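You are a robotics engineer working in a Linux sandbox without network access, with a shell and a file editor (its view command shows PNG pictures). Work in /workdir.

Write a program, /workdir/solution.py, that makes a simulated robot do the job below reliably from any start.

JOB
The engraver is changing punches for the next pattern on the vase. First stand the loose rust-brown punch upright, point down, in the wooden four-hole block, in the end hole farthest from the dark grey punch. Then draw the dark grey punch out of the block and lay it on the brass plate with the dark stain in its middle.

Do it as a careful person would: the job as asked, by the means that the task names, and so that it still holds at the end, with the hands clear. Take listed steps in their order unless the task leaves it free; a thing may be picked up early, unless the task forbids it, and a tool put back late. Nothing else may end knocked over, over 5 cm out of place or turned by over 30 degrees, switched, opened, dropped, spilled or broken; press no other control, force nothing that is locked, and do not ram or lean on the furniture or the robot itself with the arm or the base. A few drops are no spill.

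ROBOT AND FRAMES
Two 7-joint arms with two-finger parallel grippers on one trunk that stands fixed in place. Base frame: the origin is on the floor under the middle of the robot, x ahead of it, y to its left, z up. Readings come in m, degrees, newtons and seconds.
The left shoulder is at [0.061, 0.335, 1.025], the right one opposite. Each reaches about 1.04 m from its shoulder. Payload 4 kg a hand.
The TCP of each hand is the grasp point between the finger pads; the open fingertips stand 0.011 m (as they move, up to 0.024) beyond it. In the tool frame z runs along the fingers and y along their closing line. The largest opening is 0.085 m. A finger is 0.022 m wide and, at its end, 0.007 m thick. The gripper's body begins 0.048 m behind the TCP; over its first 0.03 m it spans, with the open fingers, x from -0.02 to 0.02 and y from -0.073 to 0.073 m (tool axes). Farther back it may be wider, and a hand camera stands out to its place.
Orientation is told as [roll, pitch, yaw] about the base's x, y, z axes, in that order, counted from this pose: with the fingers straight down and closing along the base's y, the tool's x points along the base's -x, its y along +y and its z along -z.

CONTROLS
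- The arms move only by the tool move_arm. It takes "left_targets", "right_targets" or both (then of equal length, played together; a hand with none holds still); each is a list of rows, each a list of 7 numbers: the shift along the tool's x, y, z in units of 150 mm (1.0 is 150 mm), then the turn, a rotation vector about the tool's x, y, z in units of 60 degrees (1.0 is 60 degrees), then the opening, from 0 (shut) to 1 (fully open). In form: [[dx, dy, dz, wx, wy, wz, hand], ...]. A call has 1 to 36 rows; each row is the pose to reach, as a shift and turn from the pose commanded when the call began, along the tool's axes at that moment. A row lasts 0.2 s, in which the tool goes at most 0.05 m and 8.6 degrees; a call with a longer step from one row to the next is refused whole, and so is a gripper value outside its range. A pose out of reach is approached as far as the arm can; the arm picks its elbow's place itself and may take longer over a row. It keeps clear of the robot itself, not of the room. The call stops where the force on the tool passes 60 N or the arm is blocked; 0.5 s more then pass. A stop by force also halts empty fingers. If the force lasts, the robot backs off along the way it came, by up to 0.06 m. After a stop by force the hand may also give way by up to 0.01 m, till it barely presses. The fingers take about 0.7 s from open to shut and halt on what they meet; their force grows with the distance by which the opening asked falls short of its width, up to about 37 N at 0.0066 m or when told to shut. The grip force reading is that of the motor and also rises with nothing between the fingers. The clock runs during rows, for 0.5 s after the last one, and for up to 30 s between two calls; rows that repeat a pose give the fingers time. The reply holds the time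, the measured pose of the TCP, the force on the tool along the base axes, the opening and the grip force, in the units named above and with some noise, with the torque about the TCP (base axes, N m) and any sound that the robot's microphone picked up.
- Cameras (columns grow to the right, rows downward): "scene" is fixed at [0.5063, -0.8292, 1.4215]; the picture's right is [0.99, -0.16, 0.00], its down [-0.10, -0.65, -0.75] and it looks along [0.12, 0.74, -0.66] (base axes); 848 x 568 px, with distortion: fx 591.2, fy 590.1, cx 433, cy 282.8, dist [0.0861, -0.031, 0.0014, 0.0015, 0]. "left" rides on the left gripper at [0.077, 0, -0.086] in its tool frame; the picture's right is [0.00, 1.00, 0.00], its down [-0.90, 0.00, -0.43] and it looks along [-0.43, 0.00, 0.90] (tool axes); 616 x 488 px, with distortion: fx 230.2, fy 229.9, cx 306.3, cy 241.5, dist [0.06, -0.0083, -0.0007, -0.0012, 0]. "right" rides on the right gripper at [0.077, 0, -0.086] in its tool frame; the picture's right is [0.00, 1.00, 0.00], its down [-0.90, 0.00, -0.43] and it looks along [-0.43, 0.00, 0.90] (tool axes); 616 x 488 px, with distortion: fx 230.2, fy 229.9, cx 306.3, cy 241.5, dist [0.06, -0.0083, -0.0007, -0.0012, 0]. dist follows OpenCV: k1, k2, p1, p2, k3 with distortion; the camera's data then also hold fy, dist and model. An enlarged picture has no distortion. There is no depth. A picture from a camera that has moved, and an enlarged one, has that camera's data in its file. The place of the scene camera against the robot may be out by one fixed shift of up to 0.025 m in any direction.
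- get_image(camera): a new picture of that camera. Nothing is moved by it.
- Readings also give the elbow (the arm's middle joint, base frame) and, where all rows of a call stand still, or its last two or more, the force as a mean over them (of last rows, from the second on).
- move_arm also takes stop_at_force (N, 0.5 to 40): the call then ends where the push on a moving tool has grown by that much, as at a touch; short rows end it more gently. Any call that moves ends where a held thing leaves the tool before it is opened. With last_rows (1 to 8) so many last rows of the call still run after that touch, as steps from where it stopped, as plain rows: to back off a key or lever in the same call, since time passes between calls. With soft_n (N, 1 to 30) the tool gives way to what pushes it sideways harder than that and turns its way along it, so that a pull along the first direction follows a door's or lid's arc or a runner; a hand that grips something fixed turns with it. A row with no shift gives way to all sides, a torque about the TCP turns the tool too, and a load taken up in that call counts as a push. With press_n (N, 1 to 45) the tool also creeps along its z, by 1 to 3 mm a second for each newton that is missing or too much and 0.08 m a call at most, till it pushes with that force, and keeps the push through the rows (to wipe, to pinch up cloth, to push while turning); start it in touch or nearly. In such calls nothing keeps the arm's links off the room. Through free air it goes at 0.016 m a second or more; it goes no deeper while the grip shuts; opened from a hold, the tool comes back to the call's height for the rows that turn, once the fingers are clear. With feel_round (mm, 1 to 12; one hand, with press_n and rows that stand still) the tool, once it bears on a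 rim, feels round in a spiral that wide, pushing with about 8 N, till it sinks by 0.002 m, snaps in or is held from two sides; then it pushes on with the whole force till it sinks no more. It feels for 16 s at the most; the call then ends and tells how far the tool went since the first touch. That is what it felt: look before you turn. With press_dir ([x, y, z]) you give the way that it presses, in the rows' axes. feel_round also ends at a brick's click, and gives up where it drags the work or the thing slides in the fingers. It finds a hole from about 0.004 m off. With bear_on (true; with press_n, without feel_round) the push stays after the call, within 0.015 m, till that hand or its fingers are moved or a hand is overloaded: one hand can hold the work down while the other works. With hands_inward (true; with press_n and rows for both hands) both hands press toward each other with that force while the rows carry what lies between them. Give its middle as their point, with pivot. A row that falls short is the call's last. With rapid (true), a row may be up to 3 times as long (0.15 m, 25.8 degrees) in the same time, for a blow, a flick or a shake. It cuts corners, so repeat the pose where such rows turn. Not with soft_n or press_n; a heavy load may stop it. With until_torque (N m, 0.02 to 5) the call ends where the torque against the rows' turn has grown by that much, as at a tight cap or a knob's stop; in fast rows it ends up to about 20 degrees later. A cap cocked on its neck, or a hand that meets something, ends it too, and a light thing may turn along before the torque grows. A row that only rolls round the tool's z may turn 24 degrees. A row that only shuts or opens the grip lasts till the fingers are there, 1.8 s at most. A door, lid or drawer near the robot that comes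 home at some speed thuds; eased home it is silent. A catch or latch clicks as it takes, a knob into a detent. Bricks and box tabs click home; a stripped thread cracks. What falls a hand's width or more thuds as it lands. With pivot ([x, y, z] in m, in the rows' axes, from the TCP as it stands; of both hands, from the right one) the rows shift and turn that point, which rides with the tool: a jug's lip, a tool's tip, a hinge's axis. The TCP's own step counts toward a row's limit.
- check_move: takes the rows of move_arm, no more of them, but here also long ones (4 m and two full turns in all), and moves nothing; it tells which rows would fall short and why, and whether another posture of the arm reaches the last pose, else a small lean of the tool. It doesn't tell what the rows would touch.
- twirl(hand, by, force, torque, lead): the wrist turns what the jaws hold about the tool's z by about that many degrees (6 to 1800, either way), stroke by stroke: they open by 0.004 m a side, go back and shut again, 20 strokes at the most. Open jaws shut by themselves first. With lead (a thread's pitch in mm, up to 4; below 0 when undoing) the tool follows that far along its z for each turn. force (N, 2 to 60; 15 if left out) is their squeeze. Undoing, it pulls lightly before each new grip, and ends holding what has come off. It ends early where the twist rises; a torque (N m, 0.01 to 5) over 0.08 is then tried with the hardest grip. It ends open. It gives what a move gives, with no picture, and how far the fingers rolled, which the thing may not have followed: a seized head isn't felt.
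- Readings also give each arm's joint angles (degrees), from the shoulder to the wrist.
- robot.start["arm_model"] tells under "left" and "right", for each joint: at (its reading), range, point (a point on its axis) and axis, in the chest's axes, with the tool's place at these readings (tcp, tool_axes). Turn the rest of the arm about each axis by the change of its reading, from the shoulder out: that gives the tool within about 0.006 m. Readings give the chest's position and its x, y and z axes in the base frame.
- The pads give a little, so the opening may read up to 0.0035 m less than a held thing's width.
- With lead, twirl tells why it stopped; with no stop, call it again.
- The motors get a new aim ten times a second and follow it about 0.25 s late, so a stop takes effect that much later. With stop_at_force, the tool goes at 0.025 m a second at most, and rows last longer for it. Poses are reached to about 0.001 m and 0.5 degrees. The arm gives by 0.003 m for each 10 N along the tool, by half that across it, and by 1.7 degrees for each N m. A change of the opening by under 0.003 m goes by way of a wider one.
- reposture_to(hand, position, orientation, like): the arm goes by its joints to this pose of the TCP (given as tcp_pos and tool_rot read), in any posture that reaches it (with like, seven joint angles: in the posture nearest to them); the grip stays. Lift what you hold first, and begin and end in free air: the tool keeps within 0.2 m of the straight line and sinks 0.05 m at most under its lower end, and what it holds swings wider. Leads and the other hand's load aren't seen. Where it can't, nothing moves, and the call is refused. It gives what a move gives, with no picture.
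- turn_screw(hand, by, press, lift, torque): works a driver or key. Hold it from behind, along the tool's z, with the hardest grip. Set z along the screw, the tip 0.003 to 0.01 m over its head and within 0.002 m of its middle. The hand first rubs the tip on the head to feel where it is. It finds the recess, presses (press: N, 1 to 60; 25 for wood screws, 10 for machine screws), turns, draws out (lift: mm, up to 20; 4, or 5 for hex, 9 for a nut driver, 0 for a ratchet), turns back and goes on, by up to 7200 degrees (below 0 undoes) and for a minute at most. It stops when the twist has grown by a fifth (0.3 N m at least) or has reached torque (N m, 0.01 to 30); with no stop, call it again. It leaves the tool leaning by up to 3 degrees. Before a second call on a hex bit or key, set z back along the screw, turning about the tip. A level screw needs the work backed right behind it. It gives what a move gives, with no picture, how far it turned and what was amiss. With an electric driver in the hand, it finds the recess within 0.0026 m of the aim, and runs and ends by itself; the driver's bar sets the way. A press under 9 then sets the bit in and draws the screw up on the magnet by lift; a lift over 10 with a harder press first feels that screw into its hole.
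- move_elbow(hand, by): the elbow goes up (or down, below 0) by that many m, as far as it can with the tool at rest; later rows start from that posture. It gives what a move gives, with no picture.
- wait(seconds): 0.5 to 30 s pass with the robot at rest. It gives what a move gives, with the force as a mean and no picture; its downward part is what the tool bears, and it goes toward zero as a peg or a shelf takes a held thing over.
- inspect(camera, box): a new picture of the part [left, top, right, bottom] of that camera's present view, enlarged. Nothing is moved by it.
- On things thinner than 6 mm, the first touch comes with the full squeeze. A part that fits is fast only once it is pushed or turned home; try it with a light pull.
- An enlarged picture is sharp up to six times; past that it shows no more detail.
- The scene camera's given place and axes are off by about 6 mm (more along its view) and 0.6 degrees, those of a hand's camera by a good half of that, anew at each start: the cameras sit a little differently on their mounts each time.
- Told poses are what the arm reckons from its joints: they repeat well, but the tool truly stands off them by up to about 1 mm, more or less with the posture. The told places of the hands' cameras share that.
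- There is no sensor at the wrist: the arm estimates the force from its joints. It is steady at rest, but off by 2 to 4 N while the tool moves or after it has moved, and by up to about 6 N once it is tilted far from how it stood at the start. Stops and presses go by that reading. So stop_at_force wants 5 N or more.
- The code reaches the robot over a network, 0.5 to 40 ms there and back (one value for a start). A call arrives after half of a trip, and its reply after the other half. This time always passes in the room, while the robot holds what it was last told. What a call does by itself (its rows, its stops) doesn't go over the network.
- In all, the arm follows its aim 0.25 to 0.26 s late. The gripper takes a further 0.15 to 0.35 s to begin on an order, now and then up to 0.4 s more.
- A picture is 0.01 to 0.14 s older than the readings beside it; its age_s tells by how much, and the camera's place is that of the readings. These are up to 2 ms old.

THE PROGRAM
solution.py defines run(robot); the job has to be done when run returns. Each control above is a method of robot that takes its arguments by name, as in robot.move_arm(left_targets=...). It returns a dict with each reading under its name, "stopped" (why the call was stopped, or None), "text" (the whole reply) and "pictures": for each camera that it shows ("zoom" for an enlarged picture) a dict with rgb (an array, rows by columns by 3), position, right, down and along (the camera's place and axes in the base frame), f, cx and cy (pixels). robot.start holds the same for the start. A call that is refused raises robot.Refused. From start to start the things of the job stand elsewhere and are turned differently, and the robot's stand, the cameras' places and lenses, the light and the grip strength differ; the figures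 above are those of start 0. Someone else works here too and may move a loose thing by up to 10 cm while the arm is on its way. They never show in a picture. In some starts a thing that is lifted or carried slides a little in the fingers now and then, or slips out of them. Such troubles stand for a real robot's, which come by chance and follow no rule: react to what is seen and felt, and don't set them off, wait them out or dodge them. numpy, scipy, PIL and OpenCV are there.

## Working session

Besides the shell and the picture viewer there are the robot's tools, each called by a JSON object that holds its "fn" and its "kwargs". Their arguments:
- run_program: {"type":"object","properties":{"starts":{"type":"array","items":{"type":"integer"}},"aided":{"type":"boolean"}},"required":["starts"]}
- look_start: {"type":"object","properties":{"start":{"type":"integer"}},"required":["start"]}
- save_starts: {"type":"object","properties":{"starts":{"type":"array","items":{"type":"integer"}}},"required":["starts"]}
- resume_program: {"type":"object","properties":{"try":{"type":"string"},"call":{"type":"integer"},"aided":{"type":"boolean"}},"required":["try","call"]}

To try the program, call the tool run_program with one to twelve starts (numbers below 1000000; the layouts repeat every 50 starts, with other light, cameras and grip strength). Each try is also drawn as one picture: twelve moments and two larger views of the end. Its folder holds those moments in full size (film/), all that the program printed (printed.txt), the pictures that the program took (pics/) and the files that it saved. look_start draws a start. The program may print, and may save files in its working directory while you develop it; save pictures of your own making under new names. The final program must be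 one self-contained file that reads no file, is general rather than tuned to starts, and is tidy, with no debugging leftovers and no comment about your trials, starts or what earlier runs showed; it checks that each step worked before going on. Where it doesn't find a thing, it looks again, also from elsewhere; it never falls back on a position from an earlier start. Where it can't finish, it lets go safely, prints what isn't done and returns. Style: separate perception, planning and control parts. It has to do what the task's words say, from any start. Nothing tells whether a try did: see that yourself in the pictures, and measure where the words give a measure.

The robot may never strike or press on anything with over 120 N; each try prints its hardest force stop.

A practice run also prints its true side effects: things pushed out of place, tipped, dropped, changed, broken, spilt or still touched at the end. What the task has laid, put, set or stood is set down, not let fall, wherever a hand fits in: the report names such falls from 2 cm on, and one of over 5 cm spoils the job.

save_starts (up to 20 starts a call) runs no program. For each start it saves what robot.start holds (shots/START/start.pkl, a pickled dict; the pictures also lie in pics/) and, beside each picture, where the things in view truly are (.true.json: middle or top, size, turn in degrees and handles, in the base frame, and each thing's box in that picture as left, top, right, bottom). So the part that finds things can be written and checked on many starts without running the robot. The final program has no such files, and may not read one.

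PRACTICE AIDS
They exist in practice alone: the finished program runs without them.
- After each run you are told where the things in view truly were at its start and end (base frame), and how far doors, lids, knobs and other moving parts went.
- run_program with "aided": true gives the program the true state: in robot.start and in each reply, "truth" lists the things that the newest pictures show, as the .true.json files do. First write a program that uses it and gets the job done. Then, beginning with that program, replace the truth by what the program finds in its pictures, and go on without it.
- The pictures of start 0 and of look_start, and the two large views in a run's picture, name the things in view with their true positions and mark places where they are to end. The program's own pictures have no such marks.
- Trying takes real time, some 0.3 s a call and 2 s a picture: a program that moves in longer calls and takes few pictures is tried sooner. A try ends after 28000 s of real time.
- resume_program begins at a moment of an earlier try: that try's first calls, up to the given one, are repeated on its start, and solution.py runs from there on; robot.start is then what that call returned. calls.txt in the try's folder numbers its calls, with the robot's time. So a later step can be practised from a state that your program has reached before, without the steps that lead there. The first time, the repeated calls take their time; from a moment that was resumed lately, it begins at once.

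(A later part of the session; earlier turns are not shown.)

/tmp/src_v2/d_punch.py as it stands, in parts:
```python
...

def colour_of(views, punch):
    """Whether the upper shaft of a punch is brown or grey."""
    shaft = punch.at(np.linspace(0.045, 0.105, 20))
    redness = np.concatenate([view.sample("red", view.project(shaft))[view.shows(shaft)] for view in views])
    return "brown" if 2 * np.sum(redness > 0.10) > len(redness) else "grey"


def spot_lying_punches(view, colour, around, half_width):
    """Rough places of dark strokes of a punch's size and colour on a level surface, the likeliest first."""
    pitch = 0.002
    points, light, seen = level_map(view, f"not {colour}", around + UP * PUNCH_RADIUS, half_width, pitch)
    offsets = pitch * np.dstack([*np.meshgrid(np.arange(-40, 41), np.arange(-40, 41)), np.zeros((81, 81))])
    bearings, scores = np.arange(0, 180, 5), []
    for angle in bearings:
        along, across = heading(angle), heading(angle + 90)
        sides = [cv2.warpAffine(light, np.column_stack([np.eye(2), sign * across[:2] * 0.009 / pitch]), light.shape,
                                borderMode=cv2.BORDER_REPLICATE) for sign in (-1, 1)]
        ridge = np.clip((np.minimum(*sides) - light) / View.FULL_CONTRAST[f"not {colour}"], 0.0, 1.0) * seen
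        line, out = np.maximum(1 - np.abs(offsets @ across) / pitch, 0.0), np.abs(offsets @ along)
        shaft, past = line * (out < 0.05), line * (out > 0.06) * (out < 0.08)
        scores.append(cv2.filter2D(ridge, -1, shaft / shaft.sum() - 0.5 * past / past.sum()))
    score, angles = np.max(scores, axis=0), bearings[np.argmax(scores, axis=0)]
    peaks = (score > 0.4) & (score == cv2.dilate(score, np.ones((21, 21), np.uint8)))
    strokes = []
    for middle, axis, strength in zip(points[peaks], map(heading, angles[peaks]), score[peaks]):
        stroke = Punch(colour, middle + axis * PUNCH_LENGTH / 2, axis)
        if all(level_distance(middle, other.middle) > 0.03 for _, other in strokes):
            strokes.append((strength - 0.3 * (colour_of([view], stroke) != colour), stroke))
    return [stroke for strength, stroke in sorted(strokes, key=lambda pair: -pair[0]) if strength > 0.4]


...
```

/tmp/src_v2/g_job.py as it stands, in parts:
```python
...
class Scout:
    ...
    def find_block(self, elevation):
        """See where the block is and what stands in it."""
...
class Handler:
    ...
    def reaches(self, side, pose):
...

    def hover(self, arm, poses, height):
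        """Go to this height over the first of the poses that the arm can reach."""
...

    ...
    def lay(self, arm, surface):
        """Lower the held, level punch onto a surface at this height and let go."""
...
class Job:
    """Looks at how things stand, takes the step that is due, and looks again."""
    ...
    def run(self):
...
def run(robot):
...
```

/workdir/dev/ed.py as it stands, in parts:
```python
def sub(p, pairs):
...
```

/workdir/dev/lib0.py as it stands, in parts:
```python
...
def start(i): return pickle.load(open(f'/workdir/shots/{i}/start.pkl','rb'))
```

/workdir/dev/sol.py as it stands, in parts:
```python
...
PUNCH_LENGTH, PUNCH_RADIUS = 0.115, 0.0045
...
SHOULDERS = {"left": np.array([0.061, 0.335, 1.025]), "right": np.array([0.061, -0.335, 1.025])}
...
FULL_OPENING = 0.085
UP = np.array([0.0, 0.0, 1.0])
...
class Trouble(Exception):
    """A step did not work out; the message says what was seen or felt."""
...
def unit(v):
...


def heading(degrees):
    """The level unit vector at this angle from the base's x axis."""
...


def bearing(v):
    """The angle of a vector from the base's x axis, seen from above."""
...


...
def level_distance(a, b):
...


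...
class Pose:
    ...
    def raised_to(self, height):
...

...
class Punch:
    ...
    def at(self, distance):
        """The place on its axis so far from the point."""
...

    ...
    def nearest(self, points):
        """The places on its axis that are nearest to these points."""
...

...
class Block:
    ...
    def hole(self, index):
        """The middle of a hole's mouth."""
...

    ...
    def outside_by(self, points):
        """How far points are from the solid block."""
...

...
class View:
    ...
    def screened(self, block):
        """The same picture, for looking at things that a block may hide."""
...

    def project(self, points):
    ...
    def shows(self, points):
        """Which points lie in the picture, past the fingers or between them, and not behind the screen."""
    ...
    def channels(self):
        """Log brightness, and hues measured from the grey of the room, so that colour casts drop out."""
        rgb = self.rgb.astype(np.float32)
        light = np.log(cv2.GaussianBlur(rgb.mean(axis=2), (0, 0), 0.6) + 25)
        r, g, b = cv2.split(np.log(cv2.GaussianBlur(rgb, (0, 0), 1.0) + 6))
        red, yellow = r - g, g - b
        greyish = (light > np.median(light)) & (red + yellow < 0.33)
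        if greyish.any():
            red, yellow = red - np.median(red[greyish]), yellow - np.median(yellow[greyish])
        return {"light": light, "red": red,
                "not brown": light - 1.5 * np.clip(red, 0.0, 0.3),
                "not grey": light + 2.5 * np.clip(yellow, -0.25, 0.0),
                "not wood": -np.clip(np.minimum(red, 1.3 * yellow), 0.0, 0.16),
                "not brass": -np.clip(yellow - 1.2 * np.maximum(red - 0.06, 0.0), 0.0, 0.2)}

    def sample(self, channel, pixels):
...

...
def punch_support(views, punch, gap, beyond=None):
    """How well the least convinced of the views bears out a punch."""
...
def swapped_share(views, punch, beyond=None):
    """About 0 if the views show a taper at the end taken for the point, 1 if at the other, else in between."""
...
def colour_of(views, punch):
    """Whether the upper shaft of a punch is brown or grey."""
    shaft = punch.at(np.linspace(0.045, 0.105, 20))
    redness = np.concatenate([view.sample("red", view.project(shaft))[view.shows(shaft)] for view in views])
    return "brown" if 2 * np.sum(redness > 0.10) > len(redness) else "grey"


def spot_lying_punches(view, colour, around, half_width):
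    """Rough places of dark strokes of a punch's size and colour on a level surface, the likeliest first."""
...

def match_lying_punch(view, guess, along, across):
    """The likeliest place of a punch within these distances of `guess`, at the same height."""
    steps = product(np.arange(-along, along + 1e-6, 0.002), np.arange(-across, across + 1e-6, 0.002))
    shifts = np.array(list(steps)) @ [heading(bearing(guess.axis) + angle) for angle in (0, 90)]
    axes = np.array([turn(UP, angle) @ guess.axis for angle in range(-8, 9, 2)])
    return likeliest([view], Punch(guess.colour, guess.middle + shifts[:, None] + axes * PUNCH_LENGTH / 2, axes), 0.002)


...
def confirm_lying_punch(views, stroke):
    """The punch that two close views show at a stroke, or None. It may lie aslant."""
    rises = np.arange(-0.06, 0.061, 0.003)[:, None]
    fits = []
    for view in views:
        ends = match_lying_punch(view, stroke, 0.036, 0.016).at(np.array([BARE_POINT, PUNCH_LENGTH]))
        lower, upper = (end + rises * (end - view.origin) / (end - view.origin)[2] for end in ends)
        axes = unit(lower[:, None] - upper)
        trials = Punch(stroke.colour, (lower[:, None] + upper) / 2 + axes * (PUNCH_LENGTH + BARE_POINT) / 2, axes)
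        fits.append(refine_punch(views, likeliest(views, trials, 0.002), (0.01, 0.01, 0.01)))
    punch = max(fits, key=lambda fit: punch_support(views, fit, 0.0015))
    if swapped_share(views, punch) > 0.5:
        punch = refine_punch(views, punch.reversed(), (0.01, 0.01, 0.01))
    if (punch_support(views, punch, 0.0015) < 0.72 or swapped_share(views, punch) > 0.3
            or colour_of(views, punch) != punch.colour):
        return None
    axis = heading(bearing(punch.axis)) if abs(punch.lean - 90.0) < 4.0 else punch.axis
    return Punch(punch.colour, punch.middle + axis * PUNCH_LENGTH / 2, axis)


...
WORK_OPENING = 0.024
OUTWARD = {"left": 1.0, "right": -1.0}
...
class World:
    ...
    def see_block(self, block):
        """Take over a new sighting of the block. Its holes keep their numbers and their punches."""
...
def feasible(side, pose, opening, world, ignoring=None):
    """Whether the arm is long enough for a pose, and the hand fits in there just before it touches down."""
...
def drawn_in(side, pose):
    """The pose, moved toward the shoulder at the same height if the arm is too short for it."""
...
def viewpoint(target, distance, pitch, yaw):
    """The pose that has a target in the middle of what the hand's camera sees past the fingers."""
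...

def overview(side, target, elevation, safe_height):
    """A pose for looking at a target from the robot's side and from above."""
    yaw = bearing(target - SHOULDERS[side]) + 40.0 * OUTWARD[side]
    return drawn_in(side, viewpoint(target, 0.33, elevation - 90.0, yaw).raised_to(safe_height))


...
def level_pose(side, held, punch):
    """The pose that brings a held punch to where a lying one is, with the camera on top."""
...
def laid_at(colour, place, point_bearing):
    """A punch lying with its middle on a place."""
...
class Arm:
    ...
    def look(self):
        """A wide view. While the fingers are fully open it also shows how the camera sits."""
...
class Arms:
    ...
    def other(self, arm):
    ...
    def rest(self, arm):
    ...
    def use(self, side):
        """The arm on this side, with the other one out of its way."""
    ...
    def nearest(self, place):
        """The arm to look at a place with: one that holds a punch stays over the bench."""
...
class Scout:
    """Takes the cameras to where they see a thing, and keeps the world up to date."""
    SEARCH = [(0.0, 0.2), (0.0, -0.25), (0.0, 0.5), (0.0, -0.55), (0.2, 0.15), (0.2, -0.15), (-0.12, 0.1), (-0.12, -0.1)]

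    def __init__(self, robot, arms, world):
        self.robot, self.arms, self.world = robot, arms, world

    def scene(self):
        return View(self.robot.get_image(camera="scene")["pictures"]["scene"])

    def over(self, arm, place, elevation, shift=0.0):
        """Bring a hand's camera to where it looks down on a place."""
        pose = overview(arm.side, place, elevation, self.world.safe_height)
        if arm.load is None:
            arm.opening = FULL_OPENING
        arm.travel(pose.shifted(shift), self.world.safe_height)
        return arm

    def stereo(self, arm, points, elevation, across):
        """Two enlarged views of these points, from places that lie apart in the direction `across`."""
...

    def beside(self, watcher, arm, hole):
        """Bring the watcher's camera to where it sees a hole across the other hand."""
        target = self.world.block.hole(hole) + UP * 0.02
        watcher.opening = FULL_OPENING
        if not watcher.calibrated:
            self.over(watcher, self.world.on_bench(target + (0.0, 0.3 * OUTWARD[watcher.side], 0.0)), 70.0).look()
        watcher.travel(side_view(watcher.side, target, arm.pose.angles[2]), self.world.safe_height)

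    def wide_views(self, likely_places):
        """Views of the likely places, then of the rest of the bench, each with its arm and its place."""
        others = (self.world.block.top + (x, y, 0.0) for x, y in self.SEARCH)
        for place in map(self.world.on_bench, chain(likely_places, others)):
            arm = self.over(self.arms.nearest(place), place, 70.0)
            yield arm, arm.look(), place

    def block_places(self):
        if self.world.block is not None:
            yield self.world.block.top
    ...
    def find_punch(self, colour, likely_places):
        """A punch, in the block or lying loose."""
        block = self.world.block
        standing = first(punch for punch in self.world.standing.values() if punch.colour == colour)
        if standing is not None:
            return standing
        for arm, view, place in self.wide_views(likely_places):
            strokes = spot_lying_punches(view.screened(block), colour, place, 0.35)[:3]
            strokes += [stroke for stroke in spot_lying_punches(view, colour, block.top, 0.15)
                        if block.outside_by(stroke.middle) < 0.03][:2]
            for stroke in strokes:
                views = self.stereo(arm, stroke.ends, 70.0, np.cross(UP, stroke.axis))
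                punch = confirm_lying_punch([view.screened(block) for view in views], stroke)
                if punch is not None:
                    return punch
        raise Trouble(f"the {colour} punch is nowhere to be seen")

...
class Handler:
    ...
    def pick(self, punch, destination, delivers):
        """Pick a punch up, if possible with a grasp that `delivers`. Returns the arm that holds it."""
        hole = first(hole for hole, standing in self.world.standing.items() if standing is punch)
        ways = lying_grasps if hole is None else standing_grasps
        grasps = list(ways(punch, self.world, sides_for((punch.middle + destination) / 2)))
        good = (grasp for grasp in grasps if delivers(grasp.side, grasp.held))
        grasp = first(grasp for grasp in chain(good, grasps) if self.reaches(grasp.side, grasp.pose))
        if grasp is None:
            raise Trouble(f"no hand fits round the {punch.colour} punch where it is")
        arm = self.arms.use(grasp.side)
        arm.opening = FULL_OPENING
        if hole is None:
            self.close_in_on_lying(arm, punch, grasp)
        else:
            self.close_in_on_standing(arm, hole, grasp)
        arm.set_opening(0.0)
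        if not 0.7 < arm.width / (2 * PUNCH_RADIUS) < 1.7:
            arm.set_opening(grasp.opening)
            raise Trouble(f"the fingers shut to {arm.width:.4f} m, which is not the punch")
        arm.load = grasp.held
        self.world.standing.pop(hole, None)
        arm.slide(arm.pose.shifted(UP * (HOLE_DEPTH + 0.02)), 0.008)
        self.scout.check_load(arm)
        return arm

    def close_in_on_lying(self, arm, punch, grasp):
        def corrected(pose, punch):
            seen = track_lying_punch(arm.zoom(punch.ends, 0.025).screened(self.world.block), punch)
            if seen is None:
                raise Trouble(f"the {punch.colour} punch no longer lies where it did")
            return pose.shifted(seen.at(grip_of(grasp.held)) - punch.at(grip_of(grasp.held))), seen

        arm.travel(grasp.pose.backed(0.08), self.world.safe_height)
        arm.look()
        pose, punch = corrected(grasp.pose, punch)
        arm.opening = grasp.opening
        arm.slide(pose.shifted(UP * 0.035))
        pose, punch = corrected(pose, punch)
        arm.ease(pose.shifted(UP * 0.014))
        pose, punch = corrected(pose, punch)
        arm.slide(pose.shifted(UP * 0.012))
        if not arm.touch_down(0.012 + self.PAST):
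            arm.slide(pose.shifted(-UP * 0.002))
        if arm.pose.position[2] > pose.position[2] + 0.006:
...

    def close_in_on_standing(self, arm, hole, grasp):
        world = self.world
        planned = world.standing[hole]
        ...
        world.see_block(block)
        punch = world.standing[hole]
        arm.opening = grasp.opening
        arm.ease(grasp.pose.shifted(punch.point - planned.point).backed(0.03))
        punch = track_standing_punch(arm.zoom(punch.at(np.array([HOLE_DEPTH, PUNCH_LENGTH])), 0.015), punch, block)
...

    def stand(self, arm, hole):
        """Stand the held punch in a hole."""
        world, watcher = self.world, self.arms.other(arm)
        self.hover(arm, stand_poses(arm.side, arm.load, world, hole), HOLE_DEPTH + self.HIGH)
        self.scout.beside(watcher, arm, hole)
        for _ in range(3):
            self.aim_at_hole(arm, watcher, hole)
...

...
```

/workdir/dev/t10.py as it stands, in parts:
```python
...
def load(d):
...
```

View /tmp/a.png

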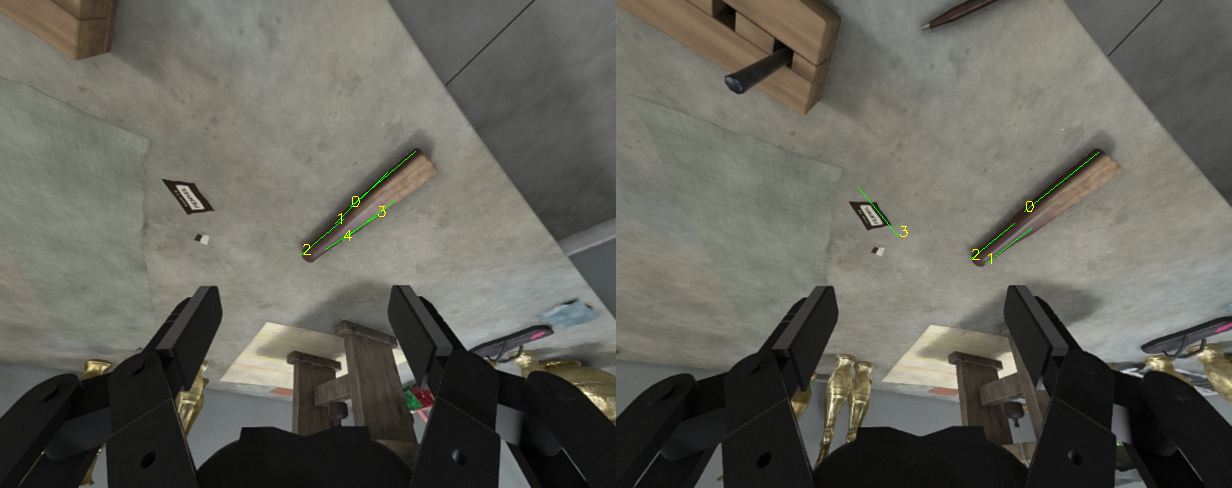

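```bash
cd /workdir/dev && cat ed.py && cat > /tmp/e1.py <<'E'
from ed import sub
sub('src/b_views.py',[('''return {"light": light, "red": red,''','''return {"light": light, "rust": red - 0.6 * np.maximum(yellow, 0.0),''')])
sub('src/d_punch.py',[('''    """Whether the upper shaft of a punch is brown or grey."""
    shaft = punch.at(np.linspace(0.045, 0.105, 20))
    redness = np.concatenate([view.sample("red", view.project(shaft))[view.shows(shaft)] for view in views])
    return "brown" if 2 * np.sum(redness > 0.10) > len(redness) else "grey"
''','''    """Whether a punch is brown or grey toward its head, where it mirrors least of the block."""
    shaft = punch.at(np.linspace(0.06, 0.11, 20))
    rust = np.concatenate([view.sample("rust", view.project(shaft))[view.shows(shaft)] for view in views])
    return "brown" if 2 * np.sum(rust > 0.12) > len(rust) else "grey"
'''),
('''    if (punch_support(views, punch, 0.0015) < 0.72 or swapped_share(views, punch) > 0.3
            or colour_of(views, punch) != punch.colour):
        return None
''','''    if (punch_support(views, punch, 0.0015) < 0.72 or swapped_share(views, punch) > 0.3
            or colour_of(views, punch) != punch.colour or abs(punch.lean - 90.0) > 50.0):
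        return None
''')])
sub('src/e_plan.py',[('''def overview(side, target, elevation, safe_height):
    """A pose for looking at a target from the robot's side and from above."""
    yaw = bearing(target - SHOULDERS[side]) + 40.0 * OUTWARD[side]
    return drawn_in(side, viewpoint(target, 0.33, elevation - 90.0, yaw).raised_to(safe_height))
''','''def overview(side, target, elevation, safe_height, short_by):
    """A pose for looking at a target, or at a place short of it, from the robot's side and from above."""
    yaw = bearing(target - SHOULDERS[side]) + 40.0 * OUTWARD[side]
    pose = viewpoint(target - heading(yaw) * short_by, 0.33, elevation - 90.0, yaw)
    return drawn_in(side, pose.raised_to(safe_height))
''')])
sub('src/g_job.py',[('''    SEARCH = [(0.0, 0.2), (0.0, -0.25), (0.0, 0.5), (0.0, -0.55), (0.2, 0.15), (0.2, -0.15), (-0.12, 0.1), (-0.12, -0.1)]
''','''    SEARCH = [(0.0, 0.2), (0.0, -0.25), (0.0, 0.5), (0.0, -0.55),       # from the block
              (0.25, 0.15), (0.25, -0.15), (-0.1, 0.1), (-0.1, -0.1)]
'''),
('''    def over(self, arm, place, elevation, shift=0.0):
        """Bring a hand's camera to where it looks down on a place."""
        pose = overview(arm.side, place, elevation, self.world.safe_height)
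''','''    def over(self, arm, place, elevation, shift=0.0, short_by=0.0):
        """Bring a hand's camera to where it looks down on a place."""
        pose = overview(arm.side, place, elevation, self.world.safe_height, short_by)
'''),
('''    def beside(self, watcher, arm, hole):
        """Bring the watcher's camera to where it sees a hole across the other hand."""
        target = self.world.block.hole(hole) + UP * 0.02
        watcher.opening = FULL_OPENING
        if not watcher.calibrated:
            self.over(watcher, self.world.on_bench(target + (0.0, 0.3 * OUTWARD[watcher.side], 0.0)), 70.0).look()
''','''    def calibrate(self, arm):
        """Let a hand's camera see its open fingers against the bench, unless it has done so."""
        if not arm.calibrated:
            self.over(arm, self.world.on_bench(self.world.block.top + (0.0, 0.36 * OUTWARD[arm.side], 0.0)), 70.0).look()

    def beside(self, watcher, arm, hole):
        """Bring the watcher's camera to where it sees a hole across the other hand."""
        target = self.world.block.hole(hole) + UP * 0.02
        self.calibrate(watcher)
        watcher.opening = FULL_OPENING
'''),
('''            arm = self.over(self.arms.nearest(place), place, 70.0)
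''','''            arm = self.over(self.arms.nearest(place), place, 70.0, short_by=0.06)
'''),
('''        for arm, view, place in self.wide_views(likely_places):
            strokes = spot_lying_punches(view.screened(block), colour, place, 0.35)[:3]
            strokes += [stroke for stroke in spot_lying_punches(view, colour, block.top, 0.15)
                        if block.outside_by(stroke.middle) < 0.03][:2]
            for stroke in strokes:
                views = self.stereo(arm, stroke.ends, 70.0, np.cross(UP, stroke.axis))
                punch = confirm_lying_punch([view.screened(block) for view in views], stroke)
                if punch is not None:
                    return punch
''','''        tried = {side: [] for side in OUTWARD}
        for arm, view, place in self.wide_views(likely_places):
            on_bench = spot_lying_punches(view.screened(block), colour, place, 0.35)
            on_block = [stroke for stroke in spot_lying_punches(view, colour, block.top, 0.15)
                        if block.outside_by(stroke.middle) < 0.03]
            for stroke in untried(on_bench, tried[arm.side])[:3] + untried(on_block, tried[arm.side])[:2]:
                tried[arm.side].append(stroke)
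                views = self.stereo(arm, stroke.ends, 70.0, np.cross(UP, stroke.axis))
                punch = confirm_lying_punch([view.screened(block) for view in views], stroke)
                if punch is not None:
                    return punch
'''),
('''        arm = self.arms.use(grasp.side)
        arm.opening = FULL_OPENING
        if hole is None:
''','''        arm = self.arms.use(grasp.side)
        self.scout.calibrate(arm)
        arm.opening = grasp.opening
        if hole is None:
'''),
('''        arm.look()
        pose, punch = corrected(grasp.pose, punch)
        arm.opening = grasp.opening
''','''        pose, punch = corrected(grasp.pose, punch)
'''),
('''        punch = world.standing[hole]
        arm.opening = grasp.opening
''','''        punch = world.standing[hole]
'''),
('''        world, watcher = self.world, self.arms.other(arm)
''','''        world, watcher = self.world, self.arms.other(arm)
        if hole in world.standing:
            raise Trouble("another punch stands in the hole")
'''),
])
sub('src/d_punch.py',[('''def match_lying_punch(''','''def untried(strokes, tried):
    """Those of the strokes that don't lie where one was looked at before."""
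    return [stroke for stroke in strokes
            if not any(np.linalg.norm(stroke.middle - other.middle) < 0.012 for other in tried)]


def match_lying_punch(''')])
E
cp /tmp/e1.py e1_tmp.py && python3 e1_tmp.py; rm e1_tmp.py; cd ..; dev/mk.sh; cd dev; cat > t13.py <<'E'
from lib import *
import sol,pickle,re,sys,glob,os
from t10 import load
res={'brown':[], 'grey':[]}; wide=[]
for d in sorted(glob.glob('/workdir/runs/01[34]_*')):
    d=os.path.basename(d)
    log,W,V=load(d)
    tr=open('/workdir/runs/'+d+'/trace.txt').read().split('\n')
    zooms=[]; lastwide=None
    for l in tr:
        m=re.match(r'(\d+) inspect zoom<stereo',l)
        if m: zooms.append(int(m[1]))
        m=re.match(r'(\d+) get_image look<wide_views<find_punch',l)
        if m: lastwide=int(m[1])
        if 'find_standing_punches' in l or 'confirm_lying_punch' in l:
            for m in re.finditer(r"(\w+) mid (\[.*?\]) pt (\[.*?\]) ax (\[.*?\]) lean ([\d.]+)",l):
                p=Punch(m[1],np.array(eval(m[3])),unit(eval(m[4])))
                views=[V(n) for n in zooms[-2:]]; shaft=p.at(np.linspace(0.06,0.11,20))
                r=np.median([v.sample('rust',v.project(shaft)) for v in views]); res[m[1]].append((round(float(r),3),d[-4:],zooms[-1]))
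                if 'confirm' in l:
                    v=V(lastwide); st=spot_lying_punches(v,p.colour,p.middle*[1,1,0]+UP*W.bench,0.3)
                    k=[i for i,s in enumerate(st) if level_distance(s.middle,p.middle)<0.03]
                    wide.append((p.colour[0],k[:1],round(float(np.median(v.sample('rust',v.project(st[k[0]].at(np.linspace(0.06,0.11,20)))))),2) if k else None))
print(sorted(res['brown'])[:6],sorted(res['grey'])[-4:]); print(wide)
E
python3 t13.py
```

```text
def sub(p, pairs):
    p='/workdir/'+p; s=open(p).read()
    for a,b in pairs:
        assert s.count(a)==1,(p,a,s.count(a))
        s=s.replace(a,b)
    open(p,'w').write(s)
1537 dev/sol.py
[(0.068, 't151', 72), (0.079, 't510', 321), (0.177, 't459', 46), (0.189, 't151', 177), (0.196, 't408', 16), (0.2, '1059', 16)] [(0.037, '1008', 10), (0.037, 't563', 10), (0.04, 't563', 40), (0.043, '1008', 56)]
[('b', [0], 0.15), ('g', [0], -0.03), ('b', [0], 0.17), ('g', [0], -0.01), ('b', [0], 0.18), ('g', [0], -0.03), ('b', [0], 0.18), ('g', [0], -0.03), ('b', [1], 0.1), ('g', [0], -0.03), ('b', [0], 0.18), ('g', [0], -0.05), ('b', [0], 0.19), ('g', [0], -0.03), ('b', [0], 0.15), ('g', [0], -0.01), ('b', [0], 0.18), ('g', [0], -0.0), ('b', [0], 0.19), ('g', [0], -0.02), ('b', [0], 0.15), ('g', [0], -0.03), ('b', [0], 0.13), ('g', [0], -0.02), ('b', [1], 0.11), ('b', [0], 0.2), ('b', [0], 0.19), ('b', [0], 0.09), ('b', [0], 0.19), ('b', [0], 0.18), ('b', [0], 0.14), ('b', [0], 0.15), ('b', [0], 0.16), ('b', [0], 0.16), ('b', [0], 0.14), ('b', [0], 0.16), ('g', [0], -0.05), ('g', [0], -0.01), ('b', [0], 0.19), ('b', [], None), ('b', [0], 0.16), ('b', [0], 0.2), ('g', [0], -0.01), ('g', [0], -0.04), ('b', [1], 0.12), ('b', [0], 0.2), ('g', [0], -0.05), ('g', [0], -0.01), ('b', [0], 0.17), ('b', [0], 0.2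), ('g', [0], -0.04), ('g', [0], -0.04), ('b', [0], 0.15), ('b', [0], 0.19), ('g', [0], -0.05), ('g', [0], -0.04)]
```

```bash
cd /workdir/dev && sed -i 's/st\[k\[0\]\].at(np.linspace(0.06,0.11,20))/st[k[0]].at(np.linspace(0.035,0.08,20))/' t13.py && python3 t13.py | tail -1
```

```text
[('b', [0], 0.17), ('g', [0], -0.04), ('b', [0], 0.16), ('g', [0], -0.02), ('b', [0], 0.17), ('g', [0], -0.03), ('b', [0], 0.17), ('g', [0], -0.04), ('b', [1], 0.1), ('g', [0], -0.04), ('b', [0], 0.19), ('g', [0], -0.05), ('b', [0], 0.2), ('g', [0], -0.04), ('b', [0], 0.14), ('g', [0], -0.02), ('b', [0], 0.17), ('g', [0], -0.02), ('b', [0], 0.19), ('g', [0], -0.03), ('b', [0], 0.16), ('g', [0], -0.04), ('b', [0], 0.11), ('g', [0], -0.02), ('b', [1], 0.1), ('b', [0], 0.19), ('b', [0], 0.18), ('b', [0], 0.21), ('b', [0], 0.19), ('b', [0], 0.18), ('b', [0], 0.2), ('b', [0], 0.17), ('b', [0], 0.18), ('b', [0], 0.15), ('b', [0], 0.14), ('b', [0], 0.18), ('g', [0], -0.05), ('g', [0], -0.0), ('b', [0], 0.18), ('b', [], None), ('b', [0], 0.16), ('b', [0], 0.21), ('g', [0], -0.02), ('g', [0], -0.05), ('b', [1], 0.12), ('b', [0], 0.2), ('g', [0], -0.05), ('g', [0], -0.01), ('b', [0], 0.17), ('b', [0], 0.21), ('g', [0], -0.03), ('g', [0], -0.04), ('b', [0], 0.17), ('b', [0], 0.2), ('g', [0], -0.05), ('g', [0], -0.05)]
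```

```bash
cd /workdir/dev && cat > e_tmp.py <<'E'
from ed import sub
sub('src/d_punch.py',[('def colour_of(views, punch):','def colour_of(views, punch, least_rust=0.125):'),('np.sum(rust > 0.12)','np.sum(rust > least_rust)'),
('(colour_of([view], stroke) != colour)','(colour_of([view], stroke, 0.06) != colour)')])
sub('src/g_job.py',[('''            self.over(arm, self.world.on_bench(self.world.block.top + (0.0, 0.36 * OUTWARD[arm.side], 0.0)), 70.0).look()
''','''            place = self.world.on_bench(self.world.block.top + (0.0, 0.36 * OUTWARD[arm.side], 0.0))
            self.over(arm, place, 70.0).look()
''')])
E
python3 e_tmp.py; cat > sc_move.py <<'E'
import zlib
def _scenario(robot):
    rng = np.random.default_rng(zlib.crc32(robot.start['pictures']['scene']['rgb'].tobytes()) + 1)
    def off(): return heading(rng.uniform(0, 360)) * rng.uniform(0.04, 0.10)
    job = Job(robot); sc, h, w = job.scout, job.handler, job.world
    # prelude: really put the brown punch elsewhere
    for arm in job.arms: job.arms.rest(arm)
    sc.find_block(50.0)
    old = sc.find_punch('brown', [])
    arm = h.pick(old, old.middle, lambda s, held: True)
    while True:
        spread = rng.choice([25, 180])
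        new = laid_at('brown', w.on_bench(old.middle + off()), bearing(old.axis) + rng.uniform(-spread, spread))
        pts = new.at(np.linspace(0, PUNCH_LENGTH, 8)); rel = pts - w.block.top
        pose = level_pose(arm.side, arm.load, new)
        if w.block.outside_by(pts).min() > 0.015 and rel[:, 1].max() < 0.385 and rel[:, 0].min() > -0.145 and feasible(arm.side, pose, WORK_OPENING, w) and h.reaches(arm.side, pose): break
    h.hover(arm, [pose], 0.035); h.lay(arm, w.block.bench)
    print('MOVED brown to', np.round(new.middle, 3).tolist(), round(bearing(new.axis)))
    w.block = None; w.standing = {}
    todo = {'brown': True, 'block': str(rng.choice(['stand', 'aim', 'grey', 'none'])), 'plate': True}
    print(todo)
    find_punch, pick, watch_load = sc.find_punch, h.pick, sc.watch_load
    def shift_block():
        d = off(); todo['block'] = None; print('BLOCK belief off', np.round(d, 3).tolist())
        w.see_block(Block(w.block.top + d, w.block.yaw + rng.uniform(-15, 15)))
    def fp(colour, likely):
        if colour == 'grey' and todo['block'] == 'grey': shift_block()
        p = find_punch(colour, likely)
        if colour == 'brown' and todo.pop('brown', 0): return old
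        return p
    def pk(punch, dest, delivers):
        arm = pick(punch, dest, delivers)
        if punch.colour == 'brown' and todo['block'] == 'stand' and delivers(arm.side, arm.load): shift_block()
        if punch.colour == 'grey' and todo.pop('plate', 0):
            d = off(); print('PLATE belief off', np.round(d, 3).tolist()); w.plate = w.plate + d
        return arm
    def wl(arm, watcher):
        watch_load(arm, watcher)
        if todo['block'] == 'aim': shift_block()
    sc.find_punch, h.pick, sc.watch_load = fp, pk, wl
    job.run()
E
cd ..; dev/mk.sh dev/sc_move.py
```

```text
1538 dev/sol.py
```

{"fn": "run_program", "kwargs": {"starts": [1200,1251,1303,1355,1407,1458,1509,1560,1612,1664]}}

```text
start 1200: the program ran to its end; ended at 252 s after 145 calls; force stops 0; side effects: none; picture: runs/015_start1200/film.png
truly, at the start (base frame, m): engraving punch middle [0.671, 0.207, 0.724], turned -91.0 degrees; punch block hole top [0.7, -0.11, 0.732], turned -90.0 degrees; dot punch middle [0.704, 0.01, 0.789], turned -90.0 degrees; tarnished brass plate middle [0.643, -0.369, 0.73], turned -128.0 degrees; wooden beater middle [0.72, 0.37, 0.736], turned 0.0 degrees; punch block middle [0.7, -0.05, 0.746], turned -90.0 degrees; empty sachet middle [0.862, 0.153, 0.721], its own corners [[0.862, 0.191, 0.722], [0.855, 0.11, 0.721], [0.899, 0.161, 0.72], [0.899, 0.161, 0.72]], 100% lying open
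truly, at the end (base frame, m): engraving punch middle [0.703, -0.11, 0.789], turned -168.0 degrees; punch block hole top [0.7, -0.11, 0.732], turned -90.0 degrees; dot punch middle [0.643, -0.369, 0.728], turned 166.0 degrees; tarnished brass plate middle [0.643, -0.369, 0.73], turned -128.0 degrees; wooden beater middle [0.72, 0.37, 0.736], turned 0.0 degrees
MOVED brown to [0.676, 0.149, 0.725] -77
{'brown': True, 'block': 'none', 'plate': True}
Trouble: the brown punch no longer lies where it did.
PLATE belief off [-0.086, -0.005, 0.0]
Both punches are in place.
calls 145 time 252.4

start 1251: the program ran to its end; ended at 286 s after 176 calls; force stops 0; side effects: none; picture: runs/015_start1251/film.png
truly, at the start (base frame, m): engraving punch middle [0.671, 0.257, 0.724], turned -91.0 degrees; punch block hole top [0.7, -0.06, 0.732], turned -90.0 degrees; dot punch middle [0.704, 0.06, 0.789], turned -90.0 degrees; tarnished brass plate middle [0.724, -0.265, 0.73], turned 88.0 degrees; punch block middle [0.7, 0.0, 0.746], turned -90.0 degrees; wooden beater middle [0.72, 0.42, 0.736], turned 0.0 degrees; empty sachet middle [0.862, 0.203, 0.721], its own corners [[0.862, 0.241, 0.722], [0.855, 0.16, 0.721], [0.899, 0.211, 0.72], [0.899, 0.211, 0.72]], 100% lying open
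truly, at the end (base frame, m): engraving punch middle [0.703, -0.06, 0.789], turned -168.0 degrees; punch block hole top [0.7, -0.06, 0.732], turned -90.0 degrees; dot punch middle [0.723, -0.266, 0.728], turned -15.0 degrees; tarnished brass plate middle [0.724, -0.265, 0.73], turned 88.0 degrees; wooden beater middle [0.72, 0.42, 0.736], turned 0.0 degrees
MOVED brown to [0.627, 0.263, 0.724] -81
{'brown': True, 'block': 'none', 'plate': True}
Trouble: the brown punch no longer lies where it did.
PLATE belief off [-0.026, 0.051, 0.0]
Trouble: the punch slipped out of the right hand.
Both punches are in place.
calls 176 time 286.3

start 1303: the program ran to its end; ended at 254 s after 155 calls; force stops 0; side effects: none; picture: runs/015_start1303/film.png
truly, at the start (base frame, m): engraving punch middle [0.721, 0.257, 0.724], turned -91.0 degrees; punch block hole top [0.75, -0.06, 0.732], turned -90.0 degrees; dot punch middle [0.754, 0.06, 0.789], turned -90.0 degrees; tarnished brass plate middle [0.69, -0.379, 0.73], turned -23.0 degrees; punch block middle [0.75, 0.0, 0.746], turned -90.0 degrees; wooden beater middle [0.77, 0.42, 0.736], turned 0.0 degrees
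truly, at the end (base frame, m): engraving punch middle [0.753, -0.059, 0.789], turned -169.0 degrees; punch block hole top [0.75, -0.06, 0.732], turned -90.0 degrees; dot punch middle [0.69, -0.378, 0.728], turned 166.0 degrees; tarnished brass plate middle [0.69, -0.379, 0.73], turned -23.0 degrees; wooden beater middle [0.77, 0.42, 0.736], turned 0.0 degrees
MOVED brown to [0.762, 0.182, 0.724] -86
{'brown': True, 'block': 'stand', 'plate': True}
Trouble: the brown punch no longer lies where it did.
BLOCK belief off [-0.064, 0.017, 0.0]
PLATE belief off [-0.097, -0.001, 0.0]
Both punches are in place.
calls 155 time 254.4

start 1355: the program ran to its end; ended at 251 s after 151 calls; force stops 0; side effects: none; picture: runs/015_start1355/film.png
truly, at the start (base frame, m): engraving punch middle [0.671, 0.207, 0.724], turned -91.0 degrees; punch block hole top [0.7, -0.11, 0.732], turned -90.0 degrees; dot punch middle [0.704, 0.01, 0.789], turned -90.0 degrees; tarnished brass plate middle [0.622, -0.43, 0.73], turned -101.0 degrees; punch block middle [0.7, -0.05, 0.746], turned -90.0 degrees
truly, at the end (base frame, m): engraving punch middle [0.703, -0.11, 0.789], turned -168.0 degrees; punch block hole top [0.7, -0.11, 0.732], turned -90.0 degrees; dot punch middle [0.623, -0.428, 0.728], turned 165.0 degrees; tarnished brass plate middle [0.622, -0.43, 0.73], turned -101.0 degrees; wooden beater middle [0.72, 0.37, 0.736], turned 0.0 degrees
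MOVED brown to [0.623, 0.237, 0.723] -112
{'brown': True, 'block': 'stand', 'plate': True}
Trouble: the brown punch no longer lies where it did.
BLOCK belief off [0.037, -0.045, 0.0]
PLATE belief off [-0.004, 0.043, 0.0]
Both punches are in place.
calls 151 time 251.0

start 1407: the program ran to its end; ended at 262 s after 157 calls; force stops 0; side effects: none; picture: runs/015_start1407/film.png
truly, at the start (base frame, m): engraving punch middle [0.721, 0.207, 0.724], turned -91.0 degrees; punch block hole top [0.75, -0.11, 0.732], turned -90.0 degrees; dot punch middle [0.754, 0.01, 0.789], turned -90.0 degrees; tarnished brass plate middle [0.772, -0.321, 0.73], turned 48.0 degrees; punch block middle [0.75, -0.05, 0.746], turned -90.0 degrees; wooden beater middle [0.77, 0.37, 0.736], turned 0.0 degrees
truly, at the end (base frame, m): engraving punch middle [0.754, -0.109, 0.789], turned -168.0 degrees; punch block hole top [0.75, -0.11, 0.732], turned -90.0 degrees; dot punch middle [0.772, -0.32, 0.728], turned 150.0 degrees; tarnished brass plate middle [0.772, -0.321, 0.73], turned 48.0 degrees; wooden beater middle [0.77, 0.37, 0.736], turned 0.0 degrees
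MOVED brown to [0.689, 0.168, 0.723] -82
{'brown': True, 'block': 'stand', 'plate': True}
Trouble: the brown punch no longer lies where it did.
BLOCK belief off [0.043, 0.062, 0.0]
PLATE belief off [-0.059, -0.016, 0.0]
Both punches are in place.
calls 157 time 262.1

start 1458: the program ran to its end; ended at 240 s after 144 calls; force stops 0; side effects: none; picture: runs/015_start1458/film.png
truly, at the start (base frame, m): engraving punch middle [0.721, 0.307, 0.724], turned -91.0 degrees; punch block hole top [0.75, -0.01, 0.732], turned -90.0 degrees; dot punch middle [0.754, 0.11, 0.789], turned -90.0 degrees; tarnished brass plate middle [0.684, -0.286, 0.73], turned -25.0 degrees; punch block middle [0.75, 0.05, 0.746], turned -90.0 degrees
truly, at the end (base frame, m): engraving punch middle [0.753, -0.009, 0.789], turned -167.0 degrees; punch block hole top [0.75, -0.01, 0.732], turned -90.0 degrees; dot punch middle [0.684, -0.286, 0.728], turned 165.0 degrees; tarnished brass plate middle [0.684, -0.286, 0.73], turned -25.0 degrees; wooden beater middle [0.77, 0.47, 0.736], turned 0.0 degrees
MOVED brown to [0.748, 0.272, 0.725] -95
{'brown': True, 'block': 'none', 'plate': True}
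Trouble: the brown punch no longer lies where it did.
PLATE belief off [-0.048, -0.066, 0.0]
Both punches are in place.
calls 144 time 240.4

start 1509: the program ran to its end; ended at 264 s after 161 calls; force stops 0; side effects: none; picture: runs/015_start1509/film.png
truly, at the start (base frame, m): engraving punch middle [0.771, 0.307, 0.724], turned -91.0 degrees; punch block hole top [0.8, -0.01, 0.732], turned -90.0 degrees; dot punch middle [0.804, 0.11, 0.789], turned -90.0 degrees; tarnished brass plate middle [0.774, -0.397, 0.73], turned -1.0 degrees; punch block middle [0.8, 0.05, 0.746], turned -90.0 degrees
truly, at the end (base frame, m): engraving punch middle [0.803, -0.01, 0.789], turned -168.0 degrees; punch block hole top [0.8, -0.01, 0.732], turned -90.0 degrees; dot punch middle [0.773, -0.397, 0.729], turned 135.0 degrees; tarnished brass plate middle [0.774, -0.397, 0.73], turned -1.0 degrees; wooden beater middle [0.82, 0.47, 0.736], turned 0.0 degrees
MOVED brown to [0.76, 0.234, 0.724] -91
{'brown': True, 'block': 'aim', 'plate': True}
Trouble: the brown punch no longer lies where it did.
BLOCK belief off [-0.061, 0.06, 0.0]
PLATE belief off [-0.065, -0.072, 0.0]
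Both punches are in place.
calls 161 time 264.1

start 1560: the program ran to its end; ended at 306 s after 220 calls; force stops 0; side effects: none; picture: runs/015_start1560/film.png
truly, at the start (base frame, m): engraving punch middle [0.771, 0.257, 0.724], turned -91.0 degrees; punch block hole top [0.8, -0.06, 0.732], turned -90.0 degrees; dot punch middle [0.804, 0.06, 0.789], turned -90.0 degrees; tarnished brass plate middle [0.779, -0.33, 0.73], turned 153.0 degrees; punch block middle [0.8, 0.0, 0.746], turned -90.0 degrees
truly, at the end (base frame, m): engraving punch middle [0.803, -0.06, 0.789], turned -168.0 degrees; punch block hole top [0.8, -0.06, 0.732], turned -90.0 degrees; dot punch middle [0.789, -0.326, 0.728], turned 150.0 degrees; tarnished brass plate middle [0.788, -0.327, 0.73], turned 158.0 degrees; wooden beater middle [0.82, 0.42, 0.736], turned 0.0 degrees
MOVED brown to [0.705, 0.233, 0.723] -111
{'brown': True, 'block': 'none', 'plate': True}
Trouble: the brown punch no longer lies where it did.
PLATE belief off [0.064, 0.035, 0.0]
Trouble: the punch slipped out of the right hand.
Both punches are in place.
calls 220 time 305.5

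start 1612: the program ran to its end; ended at 262 s after 152 calls; force stops 0; side effects: none; picture: runs/015_start1612/film.png
truly, at the start (base frame, m): engraving punch middle [0.721, 0.207, 0.724], turned -91.0 degrees; punch block hole top [0.75, -0.11, 0.732], turned -90.0 degrees; dot punch middle [0.754, 0.01, 0.789], turned -90.0 degrees; tarnished brass plate middle [0.733, -0.405, 0.73], turned 108.0 degrees; punch block middle [0.75, -0.05, 0.746], turned -90.0 degrees; wooden beater middle [0.77, 0.37, 0.736], turned 0.0 degrees
truly, at the end (base frame, m): engraving punch middle [0.753, -0.109, 0.789], turned -168.0 degrees; punch block hole top [0.75, -0.11, 0.732], turned -90.0 degrees; dot punch middle [0.733, -0.404, 0.728], turned 151.0 degrees; tarnished brass plate middle [0.733, -0.405, 0.73], turned 108.0 degrees; wooden beater middle [0.77, 0.37, 0.736], turned 0.0 degrees
MOVED brown to [0.678, 0.229, 0.725] -113
{'brown': True, 'block': 'stand', 'plate': True}
Trouble: the brown punch no longer lies where it did.
BLOCK belief off [-0.028, 0.041, 0.0]
PLATE belief off [-0.025, -0.039, 0.0]
Both punches are in place.
calls 152 time 261.9

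start 1664: the program crashed; ended at 57 s after 32 calls; force stops 0; side effects: punch was dropped, not set down; picture: runs/015_start1664/film.png
truly, at the start (base frame, m): engraving punch middle [0.671, 0.207, 0.724], turned -91.0 degrees; punch block hole top [0.7, -0.11, 0.732], turned -90.0 degrees; dot punch middle [0.704, 0.01, 0.789], turned -90.0 degrees; tarnished brass plate middle [0.725, -0.415, 0.73], turned 179.0 degrees; punch block middle [0.7, -0.05, 0.746], turned -90.0 degrees; spanner middle [0.92, -0.3, 0.725], turned -85.0 degrees
truly, at the end (base frame, m): engraving punch middle [0.711, 0.169, 0.724], turned -52.0 degrees; punch block hole top [0.7, -0.11, 0.732], turned -90.0 degrees; dot punch middle [0.704, 0.01, 0.789], turned -90.0 degrees; tarnished brass plate middle [0.725, -0.415, 0.73], turned 179.0 degrees; wooden beater middle [0.72, 0.37, 0.736], turned 0.0 degrees; empty sachet middle [0.862, 0.153, 0.721], its own corners [[0.862, 0.191, 0.722], [0.855, 0.11, 0.721], [0.899, 0.161, 0.72], [0.899, 0.161, 0.72]], 100% lying open; punch block middle [0.7, -0.05, 0.746], turned -90.0 degrees; torn sachet corner middle [0.938, 0.2, 0.721], its own corners [[0.923, 0.208, 0.721], [0.932, 0.189, 0.72], [0.95, 0.189, 0.721], [0.947, 0.214, 0.721]], 100% lying open
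calls 32 time 57.0
Traceback (most recent call last):
  File "solution.py", line 1592, in run
    try: (G.get('_scenario') or _run)(spy)
         ~~~~~~~~~~~~~~~~~~~~~~~~~~~~^^^^^
  File "solution.py", line 1612, in _scenario
    h.hover(arm, [pose], 0.035); h.lay(arm, w.block.bench)
    ~~~~~~~^^^^^^^^^^^^^^^^^^^^
  File "solution.py", line 1287, in hover
    arm.travel(pose.shifted(UP * height), self.world.safe_height)
    ~~~~~~~~~~^^^^^^^^^^^^^^^^^^^^^^^^^^^^^^^^^^^^^^^^^^^^^^^^^^^
  File "solution.py", line 1043, in travel
    self.move(route(self.side, self.pose, goal, safe_height))
    ~~~~~~~~~^^^^^^^^^^^^^^^^^^^^^^^^^^^^^^^^^^^^^^^^^^^^^^^^
  File "solution.py", line 1038, in move
    stopped = self.follow(poses, **options)
  File "solution.py", line 1029, in follow
    raise Trouble(f"the punch slipped out of the {self.side} hand")
<run_path>.Trouble: the punch slipped out of the left hand
```

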